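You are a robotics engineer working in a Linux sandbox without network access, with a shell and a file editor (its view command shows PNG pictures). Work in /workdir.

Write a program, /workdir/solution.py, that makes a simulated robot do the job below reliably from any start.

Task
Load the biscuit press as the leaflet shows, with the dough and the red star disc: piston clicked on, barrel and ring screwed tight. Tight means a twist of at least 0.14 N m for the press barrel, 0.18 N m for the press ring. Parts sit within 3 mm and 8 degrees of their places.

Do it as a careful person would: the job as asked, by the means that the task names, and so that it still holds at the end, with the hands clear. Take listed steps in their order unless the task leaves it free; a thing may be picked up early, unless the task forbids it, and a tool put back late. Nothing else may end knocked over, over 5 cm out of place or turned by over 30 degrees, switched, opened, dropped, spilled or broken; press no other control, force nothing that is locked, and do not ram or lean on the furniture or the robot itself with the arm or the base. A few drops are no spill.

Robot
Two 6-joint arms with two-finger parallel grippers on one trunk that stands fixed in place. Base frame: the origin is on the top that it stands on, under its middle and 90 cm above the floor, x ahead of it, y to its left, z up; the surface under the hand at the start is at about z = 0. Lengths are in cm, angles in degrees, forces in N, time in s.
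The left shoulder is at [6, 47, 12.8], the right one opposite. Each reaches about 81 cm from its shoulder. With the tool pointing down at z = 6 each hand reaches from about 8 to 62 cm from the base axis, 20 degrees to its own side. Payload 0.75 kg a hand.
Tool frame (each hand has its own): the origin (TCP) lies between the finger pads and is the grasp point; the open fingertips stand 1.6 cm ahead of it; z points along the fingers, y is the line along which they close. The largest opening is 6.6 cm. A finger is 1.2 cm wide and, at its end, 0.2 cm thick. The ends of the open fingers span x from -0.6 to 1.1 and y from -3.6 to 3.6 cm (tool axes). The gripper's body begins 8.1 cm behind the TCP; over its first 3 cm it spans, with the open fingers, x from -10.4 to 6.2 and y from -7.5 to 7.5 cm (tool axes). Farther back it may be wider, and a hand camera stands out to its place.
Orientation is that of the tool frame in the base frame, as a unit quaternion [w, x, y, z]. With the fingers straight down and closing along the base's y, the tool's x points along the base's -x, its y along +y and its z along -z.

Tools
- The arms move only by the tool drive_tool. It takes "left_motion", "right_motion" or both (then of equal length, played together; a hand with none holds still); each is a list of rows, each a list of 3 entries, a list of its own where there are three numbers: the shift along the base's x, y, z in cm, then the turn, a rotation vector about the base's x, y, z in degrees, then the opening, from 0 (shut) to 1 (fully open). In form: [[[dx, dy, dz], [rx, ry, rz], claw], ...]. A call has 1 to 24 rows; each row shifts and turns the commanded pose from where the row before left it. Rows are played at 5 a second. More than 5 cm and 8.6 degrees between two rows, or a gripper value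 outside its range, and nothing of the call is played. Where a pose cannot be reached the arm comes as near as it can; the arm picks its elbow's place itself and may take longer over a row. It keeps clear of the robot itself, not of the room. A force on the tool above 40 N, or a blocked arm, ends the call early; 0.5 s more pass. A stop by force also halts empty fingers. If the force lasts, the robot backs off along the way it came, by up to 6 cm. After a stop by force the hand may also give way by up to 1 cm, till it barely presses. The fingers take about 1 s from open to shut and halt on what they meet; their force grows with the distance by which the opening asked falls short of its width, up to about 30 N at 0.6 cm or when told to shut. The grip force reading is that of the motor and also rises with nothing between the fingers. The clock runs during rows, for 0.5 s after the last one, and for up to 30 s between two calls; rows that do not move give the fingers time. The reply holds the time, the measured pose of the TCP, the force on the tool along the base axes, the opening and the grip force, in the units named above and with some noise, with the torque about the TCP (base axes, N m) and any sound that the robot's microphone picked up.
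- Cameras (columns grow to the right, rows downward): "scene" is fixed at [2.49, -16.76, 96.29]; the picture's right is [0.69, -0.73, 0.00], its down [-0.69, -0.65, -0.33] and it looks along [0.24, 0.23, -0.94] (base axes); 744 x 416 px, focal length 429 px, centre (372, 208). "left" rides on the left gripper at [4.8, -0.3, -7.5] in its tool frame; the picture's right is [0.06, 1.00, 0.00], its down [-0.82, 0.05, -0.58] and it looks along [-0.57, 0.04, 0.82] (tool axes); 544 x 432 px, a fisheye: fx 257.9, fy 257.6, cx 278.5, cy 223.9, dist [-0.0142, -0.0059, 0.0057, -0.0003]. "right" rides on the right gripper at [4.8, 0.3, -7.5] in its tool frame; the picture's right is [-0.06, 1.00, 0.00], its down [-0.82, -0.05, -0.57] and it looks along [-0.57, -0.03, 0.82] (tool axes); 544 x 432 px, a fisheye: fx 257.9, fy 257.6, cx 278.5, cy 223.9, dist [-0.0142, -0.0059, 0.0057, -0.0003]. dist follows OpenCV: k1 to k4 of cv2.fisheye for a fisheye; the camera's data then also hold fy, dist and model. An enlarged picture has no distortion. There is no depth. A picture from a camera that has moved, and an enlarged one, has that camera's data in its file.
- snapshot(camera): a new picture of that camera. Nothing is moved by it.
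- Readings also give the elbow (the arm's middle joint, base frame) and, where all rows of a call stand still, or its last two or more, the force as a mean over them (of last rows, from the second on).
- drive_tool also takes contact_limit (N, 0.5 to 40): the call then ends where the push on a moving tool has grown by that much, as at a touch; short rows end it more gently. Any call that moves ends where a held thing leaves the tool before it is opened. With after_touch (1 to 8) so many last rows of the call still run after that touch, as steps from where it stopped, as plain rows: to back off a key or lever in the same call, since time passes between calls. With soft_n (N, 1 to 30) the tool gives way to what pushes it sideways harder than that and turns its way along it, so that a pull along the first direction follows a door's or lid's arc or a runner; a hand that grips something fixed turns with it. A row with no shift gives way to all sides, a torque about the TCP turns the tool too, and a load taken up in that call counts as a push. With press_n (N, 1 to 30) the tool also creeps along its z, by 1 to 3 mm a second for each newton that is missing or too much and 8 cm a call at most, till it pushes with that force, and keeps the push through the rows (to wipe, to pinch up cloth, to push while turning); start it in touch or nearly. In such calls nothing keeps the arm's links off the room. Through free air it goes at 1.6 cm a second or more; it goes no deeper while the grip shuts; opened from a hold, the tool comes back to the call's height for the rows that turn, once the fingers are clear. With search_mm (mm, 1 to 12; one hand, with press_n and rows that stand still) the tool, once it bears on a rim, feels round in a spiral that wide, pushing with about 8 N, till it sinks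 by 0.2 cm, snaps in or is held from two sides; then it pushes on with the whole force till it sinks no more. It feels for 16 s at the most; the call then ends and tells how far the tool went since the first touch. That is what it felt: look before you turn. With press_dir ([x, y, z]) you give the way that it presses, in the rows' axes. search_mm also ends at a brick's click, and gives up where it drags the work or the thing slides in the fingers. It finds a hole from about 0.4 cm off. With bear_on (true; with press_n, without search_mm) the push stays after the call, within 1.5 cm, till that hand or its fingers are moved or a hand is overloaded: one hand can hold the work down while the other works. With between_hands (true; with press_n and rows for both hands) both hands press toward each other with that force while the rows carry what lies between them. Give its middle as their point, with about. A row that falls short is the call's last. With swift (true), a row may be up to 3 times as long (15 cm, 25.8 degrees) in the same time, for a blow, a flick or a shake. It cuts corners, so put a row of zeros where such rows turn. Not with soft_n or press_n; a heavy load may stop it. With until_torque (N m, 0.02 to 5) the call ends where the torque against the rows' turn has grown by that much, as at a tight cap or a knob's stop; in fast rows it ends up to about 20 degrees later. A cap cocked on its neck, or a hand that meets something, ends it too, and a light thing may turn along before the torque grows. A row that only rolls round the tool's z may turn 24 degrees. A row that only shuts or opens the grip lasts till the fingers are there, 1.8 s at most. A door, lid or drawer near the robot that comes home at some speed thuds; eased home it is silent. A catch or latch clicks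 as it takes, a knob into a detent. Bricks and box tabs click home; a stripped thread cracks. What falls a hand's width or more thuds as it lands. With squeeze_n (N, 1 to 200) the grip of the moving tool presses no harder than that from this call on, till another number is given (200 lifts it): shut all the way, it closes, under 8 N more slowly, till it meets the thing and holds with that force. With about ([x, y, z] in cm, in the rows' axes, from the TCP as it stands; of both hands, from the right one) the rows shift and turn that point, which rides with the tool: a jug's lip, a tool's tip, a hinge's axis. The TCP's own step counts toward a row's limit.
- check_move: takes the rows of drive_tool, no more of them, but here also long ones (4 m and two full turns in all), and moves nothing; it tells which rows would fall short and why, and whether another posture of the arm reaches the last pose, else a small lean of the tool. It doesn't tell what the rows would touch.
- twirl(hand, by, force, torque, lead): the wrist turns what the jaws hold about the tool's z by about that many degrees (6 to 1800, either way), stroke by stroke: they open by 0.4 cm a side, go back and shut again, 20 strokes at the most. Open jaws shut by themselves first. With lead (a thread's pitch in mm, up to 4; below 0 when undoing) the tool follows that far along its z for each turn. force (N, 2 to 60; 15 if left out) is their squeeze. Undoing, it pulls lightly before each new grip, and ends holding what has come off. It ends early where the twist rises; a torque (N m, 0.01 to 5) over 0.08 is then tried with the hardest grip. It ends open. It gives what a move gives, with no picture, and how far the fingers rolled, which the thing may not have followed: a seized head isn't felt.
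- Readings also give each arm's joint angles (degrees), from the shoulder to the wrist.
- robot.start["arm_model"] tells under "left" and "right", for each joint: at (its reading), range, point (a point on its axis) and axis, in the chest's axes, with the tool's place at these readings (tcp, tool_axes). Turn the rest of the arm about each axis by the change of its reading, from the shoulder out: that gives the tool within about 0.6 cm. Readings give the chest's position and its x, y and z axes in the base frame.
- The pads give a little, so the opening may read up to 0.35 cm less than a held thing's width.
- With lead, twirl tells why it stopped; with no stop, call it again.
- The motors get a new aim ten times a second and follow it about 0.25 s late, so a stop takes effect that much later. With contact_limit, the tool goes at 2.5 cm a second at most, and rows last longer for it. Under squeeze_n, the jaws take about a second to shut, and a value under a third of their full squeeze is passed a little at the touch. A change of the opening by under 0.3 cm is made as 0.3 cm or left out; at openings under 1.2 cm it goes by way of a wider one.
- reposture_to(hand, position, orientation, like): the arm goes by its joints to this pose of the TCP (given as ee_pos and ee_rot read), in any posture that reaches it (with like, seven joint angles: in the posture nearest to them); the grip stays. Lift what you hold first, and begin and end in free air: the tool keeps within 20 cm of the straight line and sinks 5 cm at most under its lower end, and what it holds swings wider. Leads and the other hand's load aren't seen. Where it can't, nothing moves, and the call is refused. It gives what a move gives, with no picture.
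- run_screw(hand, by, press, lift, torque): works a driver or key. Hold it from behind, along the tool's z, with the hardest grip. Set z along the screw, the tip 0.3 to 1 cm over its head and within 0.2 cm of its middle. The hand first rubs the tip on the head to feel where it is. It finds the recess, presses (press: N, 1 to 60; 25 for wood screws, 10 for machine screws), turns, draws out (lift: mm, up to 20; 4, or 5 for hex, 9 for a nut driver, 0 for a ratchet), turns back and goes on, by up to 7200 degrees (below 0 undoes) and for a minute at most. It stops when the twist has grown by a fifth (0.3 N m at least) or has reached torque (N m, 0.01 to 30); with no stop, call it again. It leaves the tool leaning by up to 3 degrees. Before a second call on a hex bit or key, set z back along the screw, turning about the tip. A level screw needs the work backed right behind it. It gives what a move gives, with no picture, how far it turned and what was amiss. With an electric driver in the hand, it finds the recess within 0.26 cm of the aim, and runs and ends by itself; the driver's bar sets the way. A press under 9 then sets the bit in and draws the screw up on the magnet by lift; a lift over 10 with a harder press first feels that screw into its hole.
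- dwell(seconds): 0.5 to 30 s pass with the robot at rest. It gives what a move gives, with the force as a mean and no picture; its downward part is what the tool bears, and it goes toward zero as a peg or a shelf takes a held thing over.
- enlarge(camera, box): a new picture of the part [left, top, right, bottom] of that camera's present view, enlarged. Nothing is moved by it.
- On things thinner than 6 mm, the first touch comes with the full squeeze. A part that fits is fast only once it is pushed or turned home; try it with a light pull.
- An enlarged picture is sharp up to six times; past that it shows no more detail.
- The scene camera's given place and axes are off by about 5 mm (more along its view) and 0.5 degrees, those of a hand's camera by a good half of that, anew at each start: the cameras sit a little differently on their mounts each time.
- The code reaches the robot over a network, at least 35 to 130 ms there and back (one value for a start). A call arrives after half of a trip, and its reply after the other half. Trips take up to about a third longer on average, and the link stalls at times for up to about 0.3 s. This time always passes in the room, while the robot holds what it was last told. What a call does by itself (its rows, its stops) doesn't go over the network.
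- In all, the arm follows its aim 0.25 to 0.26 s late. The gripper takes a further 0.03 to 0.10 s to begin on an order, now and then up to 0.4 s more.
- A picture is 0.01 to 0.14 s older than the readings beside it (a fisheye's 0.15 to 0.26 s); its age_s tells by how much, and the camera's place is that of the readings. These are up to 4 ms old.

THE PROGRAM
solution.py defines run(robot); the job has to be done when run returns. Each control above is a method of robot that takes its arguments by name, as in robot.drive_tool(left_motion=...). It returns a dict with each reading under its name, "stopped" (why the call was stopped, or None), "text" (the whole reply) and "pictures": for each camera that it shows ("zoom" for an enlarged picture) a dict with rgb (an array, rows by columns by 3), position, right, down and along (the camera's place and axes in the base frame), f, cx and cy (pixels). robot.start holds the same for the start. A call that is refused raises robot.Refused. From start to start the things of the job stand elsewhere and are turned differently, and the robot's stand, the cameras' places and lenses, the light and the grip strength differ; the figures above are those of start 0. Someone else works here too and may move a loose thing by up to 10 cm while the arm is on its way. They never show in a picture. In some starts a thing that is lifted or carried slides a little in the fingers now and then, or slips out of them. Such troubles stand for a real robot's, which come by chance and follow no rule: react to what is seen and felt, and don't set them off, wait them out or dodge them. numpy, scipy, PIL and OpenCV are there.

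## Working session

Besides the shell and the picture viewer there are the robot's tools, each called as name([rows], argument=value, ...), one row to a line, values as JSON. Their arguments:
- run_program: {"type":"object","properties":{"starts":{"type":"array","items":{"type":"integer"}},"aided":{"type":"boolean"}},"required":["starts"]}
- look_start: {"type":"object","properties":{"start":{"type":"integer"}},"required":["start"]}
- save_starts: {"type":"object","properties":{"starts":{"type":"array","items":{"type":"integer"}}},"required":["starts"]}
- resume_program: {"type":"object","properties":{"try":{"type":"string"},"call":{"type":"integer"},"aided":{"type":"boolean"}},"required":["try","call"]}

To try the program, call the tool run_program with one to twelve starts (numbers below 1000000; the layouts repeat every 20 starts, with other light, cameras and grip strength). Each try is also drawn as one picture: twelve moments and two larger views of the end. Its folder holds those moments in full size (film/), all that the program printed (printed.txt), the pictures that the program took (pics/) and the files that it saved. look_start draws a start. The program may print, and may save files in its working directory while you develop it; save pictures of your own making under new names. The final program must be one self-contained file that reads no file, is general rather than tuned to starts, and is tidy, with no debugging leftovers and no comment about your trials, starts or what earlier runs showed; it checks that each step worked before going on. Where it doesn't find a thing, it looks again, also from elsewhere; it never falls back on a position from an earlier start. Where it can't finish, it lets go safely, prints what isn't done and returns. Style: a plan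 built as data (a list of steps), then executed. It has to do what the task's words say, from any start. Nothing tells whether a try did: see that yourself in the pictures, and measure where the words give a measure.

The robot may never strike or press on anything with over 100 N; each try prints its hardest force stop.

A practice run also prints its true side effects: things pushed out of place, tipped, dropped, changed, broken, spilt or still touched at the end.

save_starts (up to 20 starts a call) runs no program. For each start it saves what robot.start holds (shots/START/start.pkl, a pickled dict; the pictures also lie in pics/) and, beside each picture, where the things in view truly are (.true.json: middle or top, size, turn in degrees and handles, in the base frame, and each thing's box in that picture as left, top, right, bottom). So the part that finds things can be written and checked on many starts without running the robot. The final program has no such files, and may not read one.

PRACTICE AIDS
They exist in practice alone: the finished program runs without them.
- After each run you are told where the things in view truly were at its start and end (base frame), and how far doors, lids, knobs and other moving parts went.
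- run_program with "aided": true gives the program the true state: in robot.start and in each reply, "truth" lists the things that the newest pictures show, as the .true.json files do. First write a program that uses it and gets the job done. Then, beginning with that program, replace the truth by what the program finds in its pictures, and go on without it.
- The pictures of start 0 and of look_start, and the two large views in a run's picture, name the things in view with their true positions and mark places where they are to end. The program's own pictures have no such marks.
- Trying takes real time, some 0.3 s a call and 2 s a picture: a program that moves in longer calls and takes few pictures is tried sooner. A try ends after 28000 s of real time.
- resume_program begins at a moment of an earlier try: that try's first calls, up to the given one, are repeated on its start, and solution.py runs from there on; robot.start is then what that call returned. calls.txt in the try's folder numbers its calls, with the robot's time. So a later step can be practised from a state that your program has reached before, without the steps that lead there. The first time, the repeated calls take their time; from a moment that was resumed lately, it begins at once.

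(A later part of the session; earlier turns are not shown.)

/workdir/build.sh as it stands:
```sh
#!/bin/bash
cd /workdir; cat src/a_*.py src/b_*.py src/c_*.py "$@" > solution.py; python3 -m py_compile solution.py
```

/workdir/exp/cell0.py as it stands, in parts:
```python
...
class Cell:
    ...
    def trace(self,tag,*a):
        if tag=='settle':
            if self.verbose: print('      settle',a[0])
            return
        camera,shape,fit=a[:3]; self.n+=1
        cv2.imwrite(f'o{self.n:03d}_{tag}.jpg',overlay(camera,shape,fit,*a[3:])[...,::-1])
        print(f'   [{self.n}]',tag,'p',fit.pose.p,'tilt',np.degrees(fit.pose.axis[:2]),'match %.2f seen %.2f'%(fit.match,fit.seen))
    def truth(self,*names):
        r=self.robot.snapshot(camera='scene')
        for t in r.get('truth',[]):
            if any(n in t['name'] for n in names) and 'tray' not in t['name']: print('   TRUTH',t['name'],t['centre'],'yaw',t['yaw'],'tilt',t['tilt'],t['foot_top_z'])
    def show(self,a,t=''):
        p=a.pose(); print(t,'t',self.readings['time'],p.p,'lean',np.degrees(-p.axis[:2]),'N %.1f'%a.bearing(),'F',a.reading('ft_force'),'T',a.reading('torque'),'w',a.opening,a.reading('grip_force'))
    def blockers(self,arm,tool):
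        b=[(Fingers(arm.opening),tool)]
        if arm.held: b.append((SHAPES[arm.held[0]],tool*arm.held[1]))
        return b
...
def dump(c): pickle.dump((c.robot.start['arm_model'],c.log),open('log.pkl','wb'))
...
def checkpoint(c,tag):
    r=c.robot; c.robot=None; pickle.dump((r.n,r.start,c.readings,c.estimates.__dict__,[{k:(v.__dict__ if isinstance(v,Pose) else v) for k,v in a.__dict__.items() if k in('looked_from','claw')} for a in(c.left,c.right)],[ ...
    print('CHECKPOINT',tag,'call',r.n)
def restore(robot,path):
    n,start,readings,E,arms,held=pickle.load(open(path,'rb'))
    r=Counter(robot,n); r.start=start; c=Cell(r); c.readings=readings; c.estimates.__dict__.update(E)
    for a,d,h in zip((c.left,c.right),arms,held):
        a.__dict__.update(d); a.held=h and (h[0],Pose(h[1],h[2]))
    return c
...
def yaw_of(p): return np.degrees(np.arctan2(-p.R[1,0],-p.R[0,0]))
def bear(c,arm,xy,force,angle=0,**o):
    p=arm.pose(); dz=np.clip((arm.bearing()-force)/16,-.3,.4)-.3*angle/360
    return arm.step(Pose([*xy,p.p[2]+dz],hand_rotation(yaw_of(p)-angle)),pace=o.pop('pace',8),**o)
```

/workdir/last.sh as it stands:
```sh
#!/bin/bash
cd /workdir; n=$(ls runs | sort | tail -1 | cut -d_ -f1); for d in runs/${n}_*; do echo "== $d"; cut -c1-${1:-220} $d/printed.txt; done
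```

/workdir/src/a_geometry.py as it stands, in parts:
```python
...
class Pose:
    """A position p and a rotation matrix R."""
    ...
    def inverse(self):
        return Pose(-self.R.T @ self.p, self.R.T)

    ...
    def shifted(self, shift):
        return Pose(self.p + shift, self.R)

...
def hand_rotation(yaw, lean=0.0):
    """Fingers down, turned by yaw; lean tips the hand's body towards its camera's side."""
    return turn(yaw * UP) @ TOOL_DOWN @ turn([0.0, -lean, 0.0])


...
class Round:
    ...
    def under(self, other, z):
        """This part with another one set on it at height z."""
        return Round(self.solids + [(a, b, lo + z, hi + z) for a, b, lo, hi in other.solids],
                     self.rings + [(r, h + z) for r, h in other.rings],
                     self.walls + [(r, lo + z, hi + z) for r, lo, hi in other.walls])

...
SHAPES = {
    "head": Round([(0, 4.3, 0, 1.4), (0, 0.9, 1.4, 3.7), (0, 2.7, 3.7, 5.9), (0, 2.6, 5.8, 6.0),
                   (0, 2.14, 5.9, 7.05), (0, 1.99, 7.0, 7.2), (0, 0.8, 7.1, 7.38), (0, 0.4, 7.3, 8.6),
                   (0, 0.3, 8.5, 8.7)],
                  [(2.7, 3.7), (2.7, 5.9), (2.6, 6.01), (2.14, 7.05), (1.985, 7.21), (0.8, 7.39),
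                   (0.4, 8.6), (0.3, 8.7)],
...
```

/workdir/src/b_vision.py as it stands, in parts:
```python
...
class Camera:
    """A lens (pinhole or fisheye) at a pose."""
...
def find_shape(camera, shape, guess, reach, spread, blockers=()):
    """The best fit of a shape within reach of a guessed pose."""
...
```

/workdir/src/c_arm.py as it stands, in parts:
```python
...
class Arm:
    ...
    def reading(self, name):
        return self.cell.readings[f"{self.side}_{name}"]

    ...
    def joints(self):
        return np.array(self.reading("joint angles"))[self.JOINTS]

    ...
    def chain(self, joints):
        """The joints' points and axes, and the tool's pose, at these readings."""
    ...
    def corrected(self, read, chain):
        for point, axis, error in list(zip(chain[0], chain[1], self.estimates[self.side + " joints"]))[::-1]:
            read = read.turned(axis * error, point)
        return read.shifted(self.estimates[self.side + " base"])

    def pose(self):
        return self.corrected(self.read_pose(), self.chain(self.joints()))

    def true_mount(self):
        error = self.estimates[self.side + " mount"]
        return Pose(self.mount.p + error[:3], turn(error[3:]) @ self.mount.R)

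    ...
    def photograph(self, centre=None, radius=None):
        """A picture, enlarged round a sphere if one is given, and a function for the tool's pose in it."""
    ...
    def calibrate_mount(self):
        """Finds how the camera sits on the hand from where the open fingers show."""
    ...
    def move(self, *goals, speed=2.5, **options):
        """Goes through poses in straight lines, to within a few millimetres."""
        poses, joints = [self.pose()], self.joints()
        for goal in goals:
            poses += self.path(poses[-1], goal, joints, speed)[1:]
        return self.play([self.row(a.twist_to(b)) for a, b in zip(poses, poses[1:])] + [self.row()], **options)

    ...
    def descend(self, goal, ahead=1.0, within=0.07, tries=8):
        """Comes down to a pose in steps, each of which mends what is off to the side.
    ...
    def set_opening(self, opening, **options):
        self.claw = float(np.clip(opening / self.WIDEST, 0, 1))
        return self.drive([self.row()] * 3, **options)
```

View /workdir/pics/m.png

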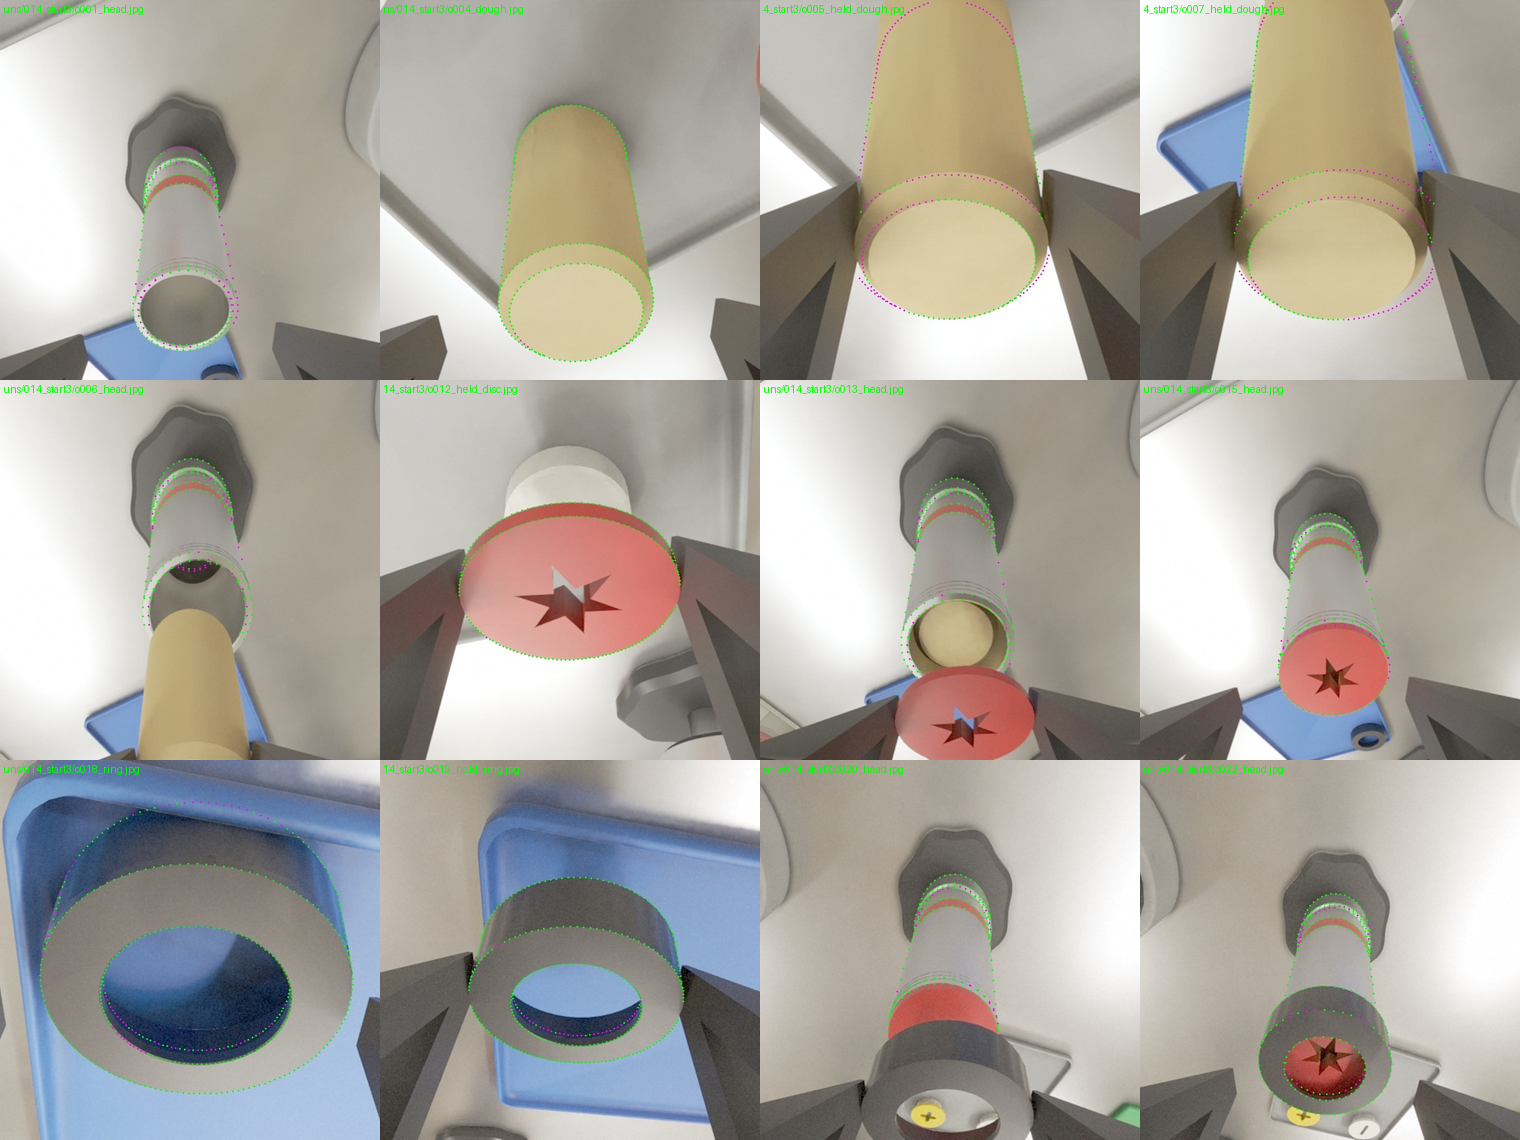

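```bash
cd /workdir && cat > exp/e6.py <<'EOF'
def run(robot):
    c=restore(robot,'/workdir/runs/014_start3/ck_ring.pkl'); L,R=c.left,c.right; E=c.estimates
    HB=SHAPES['head'].under(SHAPES['barrel'],6.0); HD=HB.under(SHAPES['disc'],17.4)
    xy=E['head'][:2].copy()
    L.move(Pose([*xy,23],hand_rotation(75)),speed=1)
    z=17.7
    for s in range(4):
        L.descend(Pose([*xy,z+1.8+.4+1.59],hand_rotation(75)),within=.15)
        camera,tool=L.photograph(np.r_[xy,z+1.2],4.2)
        fit=find_shape(camera,SHAPES['ring'],Pose([*xy,z]),.5,[.5,.5,.5,2,2,1],c.blockers(L,tool())); c.trace('ring',camera,SHAPES['ring'],fit,c.blockers(L,tool()))
        xy=fit.pose.p[:2]; z=fit.pose.p[2]
        L.descend(Pose([*xy,z+.45+1.59],hand_rotation(75))); c.show(L,'at'); L.set_opening(0); c.show(L,'closed'); checkpoint(c,'grip%d'%s)
        tight=False
        for k in range(8):
            r=bear(c,L,xy,7,38,until_torque=.1); c.show(L,' turn %.1f'%yaw_of(L.pose()))
            if r['stopped'] or L.reading('torque')[2]>.15: tight=True; break
        c.truth('head','ring','barrel')
        if tight: break
        for k in range(3): bear(c,L,xy,0)
        L.set_opening(6.6); z=L.pose().p[2]-1.59-.45
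        p=L.pose(); L.move(p.shifted([0,0,2]),Pose([*xy,z+4.5],hand_rotation(75)),speed=1)
    checkpoint(c,'near')
    for N in(10,16,22,28):
        for k in range(2): bear(c,L,xy,N); c.show(L,' bear')
        for k in range(8):
            bear(c,L,xy,N,4); c.show(L,' turn %.1f'%yaw_of(L.pose()))
            if k%4==3: c.truth('head','barrel','ring')
        if L.pose().p[2]<18: break
    for k in range(6): bear(c,L,xy,1)
    L.set_opening(6.6); L.move(L.pose().shifted([0,0,5]),speed=1); c.truth('head','barrel','ring')
    dump(c)
EOF
./build.sh exp/cell0.py exp/e6.py
```

```text
(no output)
```

resume_program(try="014_start3", call=379, aided=true)

```text
start 3: the program ran to its end; ended at 528 s after 135 calls; force stops 1, the hardest at 40 N; side effects: none; picture: runs/015_start3/film.png
truly, at the start (base frame, cm): biscuit press head middle [18.4, 0.6, 4.4], turned 19.0 degrees; dough roll middle [29.5, -13.9, 4.3], turned -43.0 degrees; star disc middle [21.0, -13.2, 1.9], turned -90.0 degrees; press piston middle [25.0, 18.0, 1.3], turned 3.0 degrees; press barrel middle [30.8, 24.8, 6.4], turned -82.0 degrees; press ring middle [18.6, 29.4, 1.3], turned -65.0 degrees; press parts tray middle [25.9, 24.1, 0.6], turned -82.0 degrees; press disc tray middle [26.0, -18.0, 0.7], turned -90.0 degrees; bar disc middle [31.0, -22.8, 1.9], turned -90.0 degrees; flower disc middle [21.0, -22.8, 1.9], turned -90.0 degrees; biscuit press leaflet middle [60.3, 11.2, 13.3], turned -89.0 degrees
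truly, at the end (base frame, cm): biscuit press head middle [19.1, 2.0, 4.4], turned 155.0 degrees; dough roll middle [19.0, 2.1, 13.2], turned -112.0 degrees; star disc middle [19.1, 2.0, 17.9], turned -180.0 degrees; press barrel middle [19.1, 2.0, 12.0], turned -57.0 degrees; press ring middle [19.1, 2.0, 17.8], turned 16.0 degrees; flower disc middle [21.0, -22.8, 1.9], turned -90.0 degrees; bar disc middle [31.0, -22.8, 1.9], turned -90.0 degrees; press disc tray middle [26.0, -18.0, 0.7], turned -90.0 degrees; press parts tray middle [26.3, 23.8, 0.6], turned -82.0 degrees; biscuit press leaflet middle [60.3, 11.2, 13.3], turned -89.0 degrees
3.0 tilt 0 [16.9, 18.7]
 turn 19.5 t 508.6 [19.09  1.89 18.34] lean [-0.21 -0.11] N 16.1 F [0.6, -7.3, 19.9] T [0.21, 0.16, 0.35] w 5.62 24.1
 turn 15.5 t 509.3 [19.2   1.87 18.28] lean [-0.14  0.08] N 16.7 F [-0.8, -2.4, 17.8] T [0.22, 0.04, 0.28] w 5.6 23.9
 turn 11.5 t 510.1 [19.28  1.87 18.25] lean [-0.02 -0.09] N 14.8 F [-3.0, 9.4, 9.5] T [-0.47, -0.1, 0.32] w 5.6 23.4
 turn 7.7 t 510.8 [19.38  1.85 18.22] lean [-0.18  0.19] N 14.2 F [1.3, -8.7, 18.8] T [0.41, 0.23, 0.35] w 5.6 23.7
   TRUTH biscuit press head [19.1, 1.8, 4.4] yaw 179.0 tilt 0 [0.0, 8.7]
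   TRUTH press barrel [19.2, 1.8, 12.0] yaw -33.0 tilt 0 [6.0, 18.0]
   TRUTH press ring [19.2, 1.8, 17.8] yaw 41.0 tilt 0 [16.9, 18.7]
 bear t 511.6 [19.38  1.85 18.19] lean [-0.3   0.41] N 17.2 F [-1.4, 7.4, 13.2] T [-0.39, -0.08, 0.23] w 5.6 23.8
 bear t 512.4 [19.39  1.86 18.18] lean [-0.07  0.43] N 19.2 F [-0.7, 3.8, 17.2] T [-0.25, -0.13, 0.23] w 5.6 23.5
 turn 4.8 t 513.1 [19.35  1.82 17.94] lean [ 0.06 -0.11] N 18.5 F [-1.1, 6.6, 15.0] T [-0.34, 0.06, 0.32] w 5.62 24.4
 turn 0.4 t 513.9 [19.25  1.81 17.79] lean [ 0.15 -0.06] N 17.5 F [4.2, -8.8, 22.5] T [0.29, 0.21, 0.34] w 5.62 23.9
 turn -5.0 t 515.1 [18.92  1.82 16.78] lean [-0.37 -0.56] N 12.3 F [2.5, -6.0, 15.5] T [0.26, 0.03, 0.22] w 5.3 24.6
 turn -8.6 t 516.2 [18.94  1.79 16.6 ] lean [-0.03 -0.08] N 16.7 F [2.2, -6.5, 20.1] T [0.31, 0.18, 0.31] w 5.28 24.0
   TRUTH biscuit press head [18.8, 1.8, 4.4] yaw 167.0 tilt 0 [0.0, 8.7]
   TRUTH press barrel [18.9, 1.8, 12.0] yaw -45.0 tilt 0 [6.0, 18.0]
   TRUTH press ring [18.9, 1.8, 17.8] yaw 28.0 tilt 0 [16.9, 18.7]
 turn -12.9 t 517.0 [19.07  1.72 16.29] lean [0.09 0.2 ] N 11.9 F [1.4, -8.3, 16.0] T [0.31, 0.22, 0.25] w 5.28 24.0
 turn -17.3 t 518.2 [19.05  1.87 15.72] lean [-0.11 -0.19] N 12.0 F [1.1, -6.7, 15.2] T [0.31, 0.07, 0.24] w 5.05 23.2
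 turn -21.9 t 519.0 [19.09  1.81 15.36] lean [-0.13 -0.01] N 12.6 F [1.0, -4.3, 14.7] T [0.15, 0.12, 0.06] w 4.94 20.7
 turn -24.9 t 519.7 [19.24  1.81 15.32] lean [-0.25  0.05] N 16.1 F [0.3, -7.1, 19.3] T [0.3, 0.06, 0.26] w 4.92 25.3
   TRUTH biscuit press head [19.1, 1.9, 4.4] yaw 156.0 tilt 0 [0.0, 8.7]
   TRUTH press barrel [19.1, 1.8, 12.0] yaw -55.0 tilt 0 [6.0, 18.0]
   TRUTH press ring [19.1, 1.8, 17.8] yaw 18.0 tilt 0 [16.9, 18.7]
   TRUTH biscuit press head [19.1, 2.0, 4.4] yaw 155.0 tilt 0 [0.0, 8.7]
   TRUTH press barrel [19.1, 2.0, 12.0] yaw -57.0 tilt 0 [6.0, 18.0]
   TRUTH press ring [19.1, 2.0, 17.8] yaw 16.0 tilt 0 [16.9, 18.7]
```

```bash
cd /workdir; ./last.sh 400 | grep -v -e misfit | sed 's/F \[[^]]*\] //'
```

```text
== runs/015_start3
   [1] ring p [17.83  1.08 17.64] tilt [-0.19  0.5 ] match 0.70 seen 1.00
at t 377.7 [17.83  1.09 19.5 ] lean [ 0.24 -0.32] N 1.5 T [0.22, 0.04, 0.02] w 6.59 0.1
closed t 379.1 [17.84  1.06 19.47] lean [-0.08 -0.28] N 1.8 T [-0.04, 0.16, -0.04] w 5.62 25.7
CHECKPOINT grip0 call 396
 turn 37.6 t 381.8 [17.78  1.12 19.43] lean [0.38 1.2 ] N 7.1 T [0.43, 0.04, 0.08] w 5.62 26.0
 turn -0.5 t 383.4 [17.74  1.12 19.4 ] lean [0.4  1.28] N 6.3 T [0.07, 0.13, 0.06] w 5.62 26.2
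 turn -38.8 t 384.9 [17.77  0.94 19.34] lean [0.03 1.08] N 5.0 T [0.53, 0.12, 0.09] w 5.62 25.7
 turn -76.8 t 386.5 [17.68  0.9  19.31] lean [0.15 1.17] N 7.2 T [0.39, 0.33, 0.06] w 5.62 26.0
 turn -115.0 t 388.0 [17.58  0.94 19.23] lean [0.24 1.18] N 3.5 T [-0.25, 0.23, 0.07] w 5.62 25.4
 turn -153.4 t 389.6 [17.61  1.15 19.21] lean [-0.24  1.72] N 6.5 T [0.46, 0.36, 0.07] w 5.62 26.6
 turn 168.4 t 391.1 [17.64  1.14 19.16] lean [-0.2   1.45] N 8.4 T [-0.3, 0.24, 0.02] w 5.62 25.9
 turn 130.6 t 392.7 [17.76  1.07 19.08] lean [-0.11  1.05] N 5.7 T [-0.7, 0.32, 0.03] w 5.62 25.7
   TRUTH biscuit press head [17.7, 1.0, 4.4] yaw -119.0 tilt 0 [0.0, 8.7]
   TRUTH press barrel [17.7, 1.0, 12.0] yaw 29.0 tilt 0 [6.0, 18.0]
   TRUTH press ring [17.7, 1.0, 18.3] yaw -13.0 tilt 0 [17.4, 19.2]
   [2] ring p [18.23  1.3  17.36] tilt [0.02 0.15] match 0.69 seen 1.00
at t 415.4 [18.22  1.29 19.48] lean [-0.04  0.06] N -5.4 T [0.36, -0.06, 0.08] w 6.59 0.0
closed t 416.8 [18.25  1.3  19.47] lean [0.14 0.2 ] N -6.0 T [0.48, -0.03, 0.06] w 5.68 25.8
CHECKPOINT grip1 call 419
 turn 37.2 t 418.9 [18.3   1.34 19.46] lean [1.28 1.04] N -5.2 T [0.51, 0.0, 0.05] w 5.68 25.4
 turn -0.4 t 420.5 [18.27  1.34 19.41] lean [1.08 1.18] N 0.3 T [-0.01, -0.05, 0.09] w 5.68 26.6
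 turn -38.5 t 422.1 [18.24  1.22 19.33] lean [0.57 1.63] N 2.7 T [0.63, 0.03, 0.07] w 5.7 25.7
 turn -76.4 t 423.6 [18.09  1.21 19.3 ] lean [0.49 1.63] N 2.3 T [0.18, 0.47, 0.05] w 5.7 25.6
 turn -115.1 t 425.3 [18.    1.21 19.19] lean [-0.04  1.42] N 2.9 T [0.05, 0.41, 0.05] w 5.68 26.0
 turn -153.4 t 427.1 [17.98  1.25 19.1 ] lean [-0.1   1.65] N 7.4 T [0.2, 0.31, 0.1] w 5.7 26.1
 turn 168.6 t 428.6 [17.99  1.32 19.05] lean [-0.33  1.35] N 5.9 T [0.0, 0.27, 0.07] w 5.7 25.7
 turn 130.3 t 430.2 [18.14  1.38 19.  ] lean [-0.32  1.17] N 8.3 T [-0.56, 0.24, 0.06] w 5.68 26.1
   TRUTH biscuit press head [18.1, 1.2, 4.4] yaw -124.0 tilt 0 [0.0, 8.7]
   TRUTH press barrel [18.2, 1.3, 12.0] yaw 24.0 tilt 0 [6.0, 18.0]
   TRUTH press ring [18.2, 1.3, 18.1] yaw 42.0 tilt 0 [17.2, 19.0]
   [3] ring p [18.67  1.59 17.13] tilt [-0.03  0.23] match 0.69 seen 1.00
at t 452.9 [18.67  1.6  19.12] lean [-0.   -0.18] N -5.2 T [0.33, 0.01, -0.02] w 6.59 0.1
closed t 454.2 [18.69  1.59 19.09] lean [ 0.02 -0.02] N -6.6 T [0.35, 0.0, 0.03] w 5.6 25.9
CHECKPOINT grip2 call 442
 turn 37.3 t 456.2 [18.55  1.73 19.09] lean [1.31 1.3 ] N -4.3 T [0.58, -0.12, 0.09] w 5.6 25.6
 turn -0.5 t 457.7 [18.56  1.83 19.12] lean [1.19 1.07] N 1.4 T [0.1, -0.11, 0.03] w 5.6 26.0
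 turn -38.8 t 459.4 [18.69  1.72 19.09] lean [0.78 1.21] N 3.6 T [0.68, 0.13, 0.1] w 5.6 26.1
 turn -76.8 t 461.0 [18.58  1.35 19.02] lean [0.78 1.27] N 5.5 T [0.43, 0.04, 0.05] w 5.6 25.6
 turn -115.0 t 462.6 [18.29  1.27 18.92] lean [0.76 1.67] N 6.0 T [0.68, 0.51, 0.09] w 5.6 25.8
 turn -153.4 t 464.1 [18.33  1.51 18.88] lean [0.41 1.43] N 6.9 T [0.71, 0.62, 0.03] w 5.6 26.0
 turn 168.2 t 465.8 [18.63  1.6  18.85] lean [0.01 1.34] N 5.7 T [-0.3, 0.2, 0.05] w 5.6 26.1
 turn 130.1 t 467.4 [19.07  1.74 18.78] lean [0.02 1.16] N 6.0 T [-0.58, 0.17, -0.04] w 5.6 26.0
   TRUTH biscuit press head [19.1, 1.6, 4.4] yaw -135.0 tilt 0 [0.0, 8.7]
   TRUTH press barrel [19.1, 1.6, 12.0] yaw 14.0 tilt 0 [6.0, 18.0]
   TRUTH press ring [19.1, 1.6, 17.8] yaw 96.0 tilt 0 [16.9, 18.7]
   [4] ring p [19.19  1.83 16.93] tilt [-0.13  0.36] match 0.69 seen 0.98
at t 493.0 [19.18  1.81 18.95] lean [-0.19 -0.31] N 4.2 T [0.21, 0.04, 0.02] w 6.59 0.1
closed t 494.4 [19.23  1.8  18.93] lean [-0.19 -0.3 ] N 4.9 T [0.25, 0.25, 0.03] w 5.68 26.1
CHECKPOINT grip3 call 467
   STOP drive_tool stopped in row 3 (left hand): the torque grew by the amount asked; the commanded pose is now the measured one
 turn 68.8 t 495.4 [19.17  1.75 18.94] lean [-0.24  0.2 ] N 0.2 T [-0.44, 0.06, -0.11] w 5.68 26.3
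   TRUTH biscuit press head [19.0, 1.6, 4.4] yaw -134.0 tilt 0 [0.0, 8.7]
   TRUTH press barrel [19.1, 1.7, 12.0] yaw 14.0 tilt 0 [6.0, 18.0]
   TRUTH press ring [19.1, 1.7, 17.8] yaw 91.0 tilt 0 [16.9, 18.7]
CHECKPOINT near call 469
 bear t 496.3 [19.17  1.75 18.94] lean [-0.24  0.2 ] N 2.5 T [-0.14, -0.02, -0.05] w 5.68 26.0
 bear t 497.0 [19.17  1.76 18.93] lean [-0.17  0.52] N 2.1 T [0.31, -0.07, -0.04] w 5.68 26.6
 turn 66.5 t 497.8 [19.25  1.83 18.91] lean [0.14 0.49] N 11.3 T [-0.36, -0.31, 0.24] w 5.68 26.3
 turn 63.0 t 498.6 [19.26  1.88 18.87] lean [-0.    0.31] N 5.5 T [-0.26, -0.03, 0.17] w 5.68 26.5
 turn 59.1 t 499.4 [19.27  1.93 18.86] lean [-0.   0.1] N 9.0 T [-0.44, -0.06, 0.27] w 5.68 26.3
 turn 55.2 t 500.1 [19.27  1.91 18.85] lean [-0.23  0.04] N 9.0 T [0.04, 0.33, 0.21] w 5.68 26.0
   TRUTH biscuit press head [19.1, 1.8, 4.4] yaw -146.0 tilt 0 [0.0, 8.7]
   TRUTH press barrel [19.1, 1.9, 12.0] yaw 3.0 tilt 0 [6.0, 18.0]
   TRUTH press ring [19.1, 1.9, 17.8] yaw 78.0 tilt 0 [16.9, 18.7]
 turn 51.4 t 500.9 [19.27  1.84 18.83] lean [-0.09  0.04] N 12.4 T [-0.23, -0.11, 0.23] w 5.68 26.5
 turn 47.0 t 501.7 [19.29  1.8  18.86] lean [-0.11  0.1 ] N 9.9 T [-0.28, -0.14, 0.23] w 5.68 25.5
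 turn 43.3 t 502.4 [19.27  1.77 18.84] lean [0.08 0.23] N 7.1 T [-0.34, -0.18, 0.22] w 5.68 25.7
 turn 39.4 t 503.2 [19.22  1.78 18.81] lean [0.04 0.02] N 9.1 T [-0.2, 0.12, 0.21] w 5.68 26.4
   TRUTH biscuit press head [19.0, 1.7, 4.4] yaw -160.0 tilt 0 [0.0, 8.7]
   TRUTH press barrel [19.1, 1.7, 12.0] yaw -11.0 tilt 0 [6.0, 18.0]
   TRUTH press ring [19.1, 1.7, 17.8] yaw 63.0 tilt 0 [16.9, 18.7]
 bear t 504.0 [19.22  1.79 18.79] lean [-0.03  0.24] N 13.1 T [0.36, 0.33, 0.26] w 5.68 25.8
 bear t 504.8 [19.22  1.79 18.78] lean [-0.11  0.46] N 13.0 T [0.36, 0.35, 0.23] w 5.68 25.8
 turn 36.2 t 505.5 [19.16  1.78 18.71] lean [-0.33  0.42] N 14.9 T [0.28, 0.27, 0.34] w 5.68 26.0
 turn 31.8 t 506.2 [19.12  1.77 18.65] lean [-0.17  0.3 ] N 14.2 T [-0.28, -0.05, 0.29] w 5.68 25.7
 turn 27.7 t 507.0 [19.02  1.84 18.56] lean [0.1  0.19] N 13.3 T [0.26, 0.08, 0.35] w 5.68 25.7
 turn 22.8 t 507.8 [19.03  1.86 18.39] lean [-0.19 -0.16] N 16.2 T [0.2, 0.29, 0.24] w 5.62 24.0
   TRUTH biscuit press head [18.8, 1.8, 4.4] yaw -169.0 tilt 0 [0.0, 8.7]
   TRUTH press barrel [18.9, 1.8, 12.0] yaw -21.0 tilt 0 [6.0, 18.0]
   TRUTH press ring [18.9, 1.8, 17.8] yaw 53.0 tilt 0 [16.9, 18.7]
 turn 19.5 t 508.6 [19.09  1.89 18.34] lean [-0.21 -0.11] N 16.1 T [0.21, 0.16, 0.35] w 5.62 24.1
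 turn 15.5 t 509.3 [19.2   1.87 18.28] lean [-0.14  0.08] N 16.7 T [0.22, 0.04, 0.28] w 5.6 23.9
 turn 11.5 t 510.1 [19.28  1.87 18.25] lean [-0.02 -0.09] N 14.8 T [-0.47, -0.1, 0.32] w 5.6 23.4
 turn 7.7 t 510.8 [19.38  1.85 18.22] lean [-0.18  0.19] N 14.2 T [0.41, 0.23, 0.35] w 5.6 23.7
   TRUTH biscuit press head [19.1, 1.8, 4.4] yaw 179.0 tilt 0 [0.0, 8.7]
   TRUTH press barrel [19.2, 1.8, 12.0] yaw -33.0 tilt 0 [6.0, 18.0]
   TRUTH press ring [19.2, 1.8, 17.8] yaw 41.0 tilt 0 [16.9, 18.7]
 bear t 511.6 [19.38  1.85 18.19] lean [-0.3   0.41] N 17.2 T [-0.39, -0.08, 0.23] w 5.6 23.8
 bear t 512.4 [19.39  1.86 18.18] lean [-0.07  0.43] N 19.2 T [-0.25, -0.13, 0.23] w 5.6 23.5
 turn 4.8 t 513.1 [19.35  1.82 17.94] lean [ 0.06 -0.11] N 18.5 T [-0.34, 0.06, 0.32] w 5.62 24.4
 turn 0.4 t 513.9 [19.25  1.81 17.79] lean [ 0.15 -0.06] N 17.5 T [0.29, 0.21, 0.34] w 5.62 23.9
 turn -5.0 t 515.1 [18.92  1.82 16.78] lean [-0.37 -0.56] N 12.3 T [0.26, 0.03, 0.22] w 5.3 24.6
 turn -8.6 t 516.2 [18.94  1.79 16.6 ] lean [-0.03 -0.08] N 16.7 T [0.31, 0.18, 0.31] w 5.28 24.0
   TRUTH biscuit press head [18.8, 1.8, 4.4] yaw 167.0 tilt 0 [0.0, 8.7]
   TRUTH press barrel [18.9, 1.8, 12.0] yaw -45.0 tilt 0 [6.0, 18.0]
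   TRUTH press ring [18.9, 1.8, 17.8] yaw 28.0 tilt 0 [16.9, 18.7]
 turn -12.9 t 517.0 [19.07  1.72 16.29] lean [0.09 0.2 ] N 11.9 T [0.31, 0.22, 0.25] w 5.28 24.0
 turn -17.3 t 518.2 [19.05  1.87 15.72] lean [-0.11 -0.19] N 12.0 T [0.31, 0.07, 0.24] w 5.05 23.2
 turn -21.9 t 519.0 [19.09  1.81 15.36] lean [-0.13 -0.01] N 12.6 T [0.15, 0.12, 0.06] w 4.94 20.7
 turn -24.9 t 519.7 [19.24  1.81 15.32] lean [-0.25  0.05] N 16.1 T [0.3, 0.06, 0.26] w 4.92 25.3
   TRUTH biscuit press head [19.1, 1.9, 4.4] yaw 156.0 tilt 0 [0.0, 8.7]
   TRUTH press barrel [19.1, 1.8, 12.0] yaw -55.0 tilt 0 [6.0, 18.0]
   TRUTH press ring [19.1, 1.8, 17.8] yaw 18.0 tilt 0 [16.9, 18.7]
   TRUTH biscuit press head [19.1, 2.0, 4.4] yaw 155.0 tilt 0 [0.0, 8.7]
   TRUTH press barrel [19.1, 2.0, 12.0] yaw -57.0 tilt 0 [6.0, 18.0]
   TRUTH press ring [19.1, 2.0, 17.8] yaw 16.0 tilt 0 [16.9, 18.7]
```

```bash
cd /workdir
cat > exp/e7.py <<'EOF'
def run(robot):
    c=Cell(robot); L,R=c.left,c.right; out=[]
    for a in(L,R): a.calibrate_mount()
    for k,(x,y,yaw) in enumerate([(25,17,0),(31,24,0)]):
        for a,s in((L,1),(R,-1)): a.move(Pose([x,s*y,29],hand_rotation(yaw)),speed=3)
        for a in(L,R):
            r=robot.snapshot(camera=a.side); p=r['pictures'][a.side]
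            read=Camera(p).pose*a.mount.inverse(); cam=a.corrected(read,a.chain(a.joints()))*a.true_mount()
            out.append((a.side,p,(cam.p,cam.R),(a.pose().p,a.pose().R)))
    g=[]
    for a in(L,R): a.set_opening(0); a.set_opening(0); g.append(a.reading('grip_force'))
    print('GRIP',g)
    pickle.dump((out,robot.start['truth']),open('survey.pkl','wb'))
EOF
./build.sh exp/cell0.py exp/e7.py
```

```text
(no output)
```

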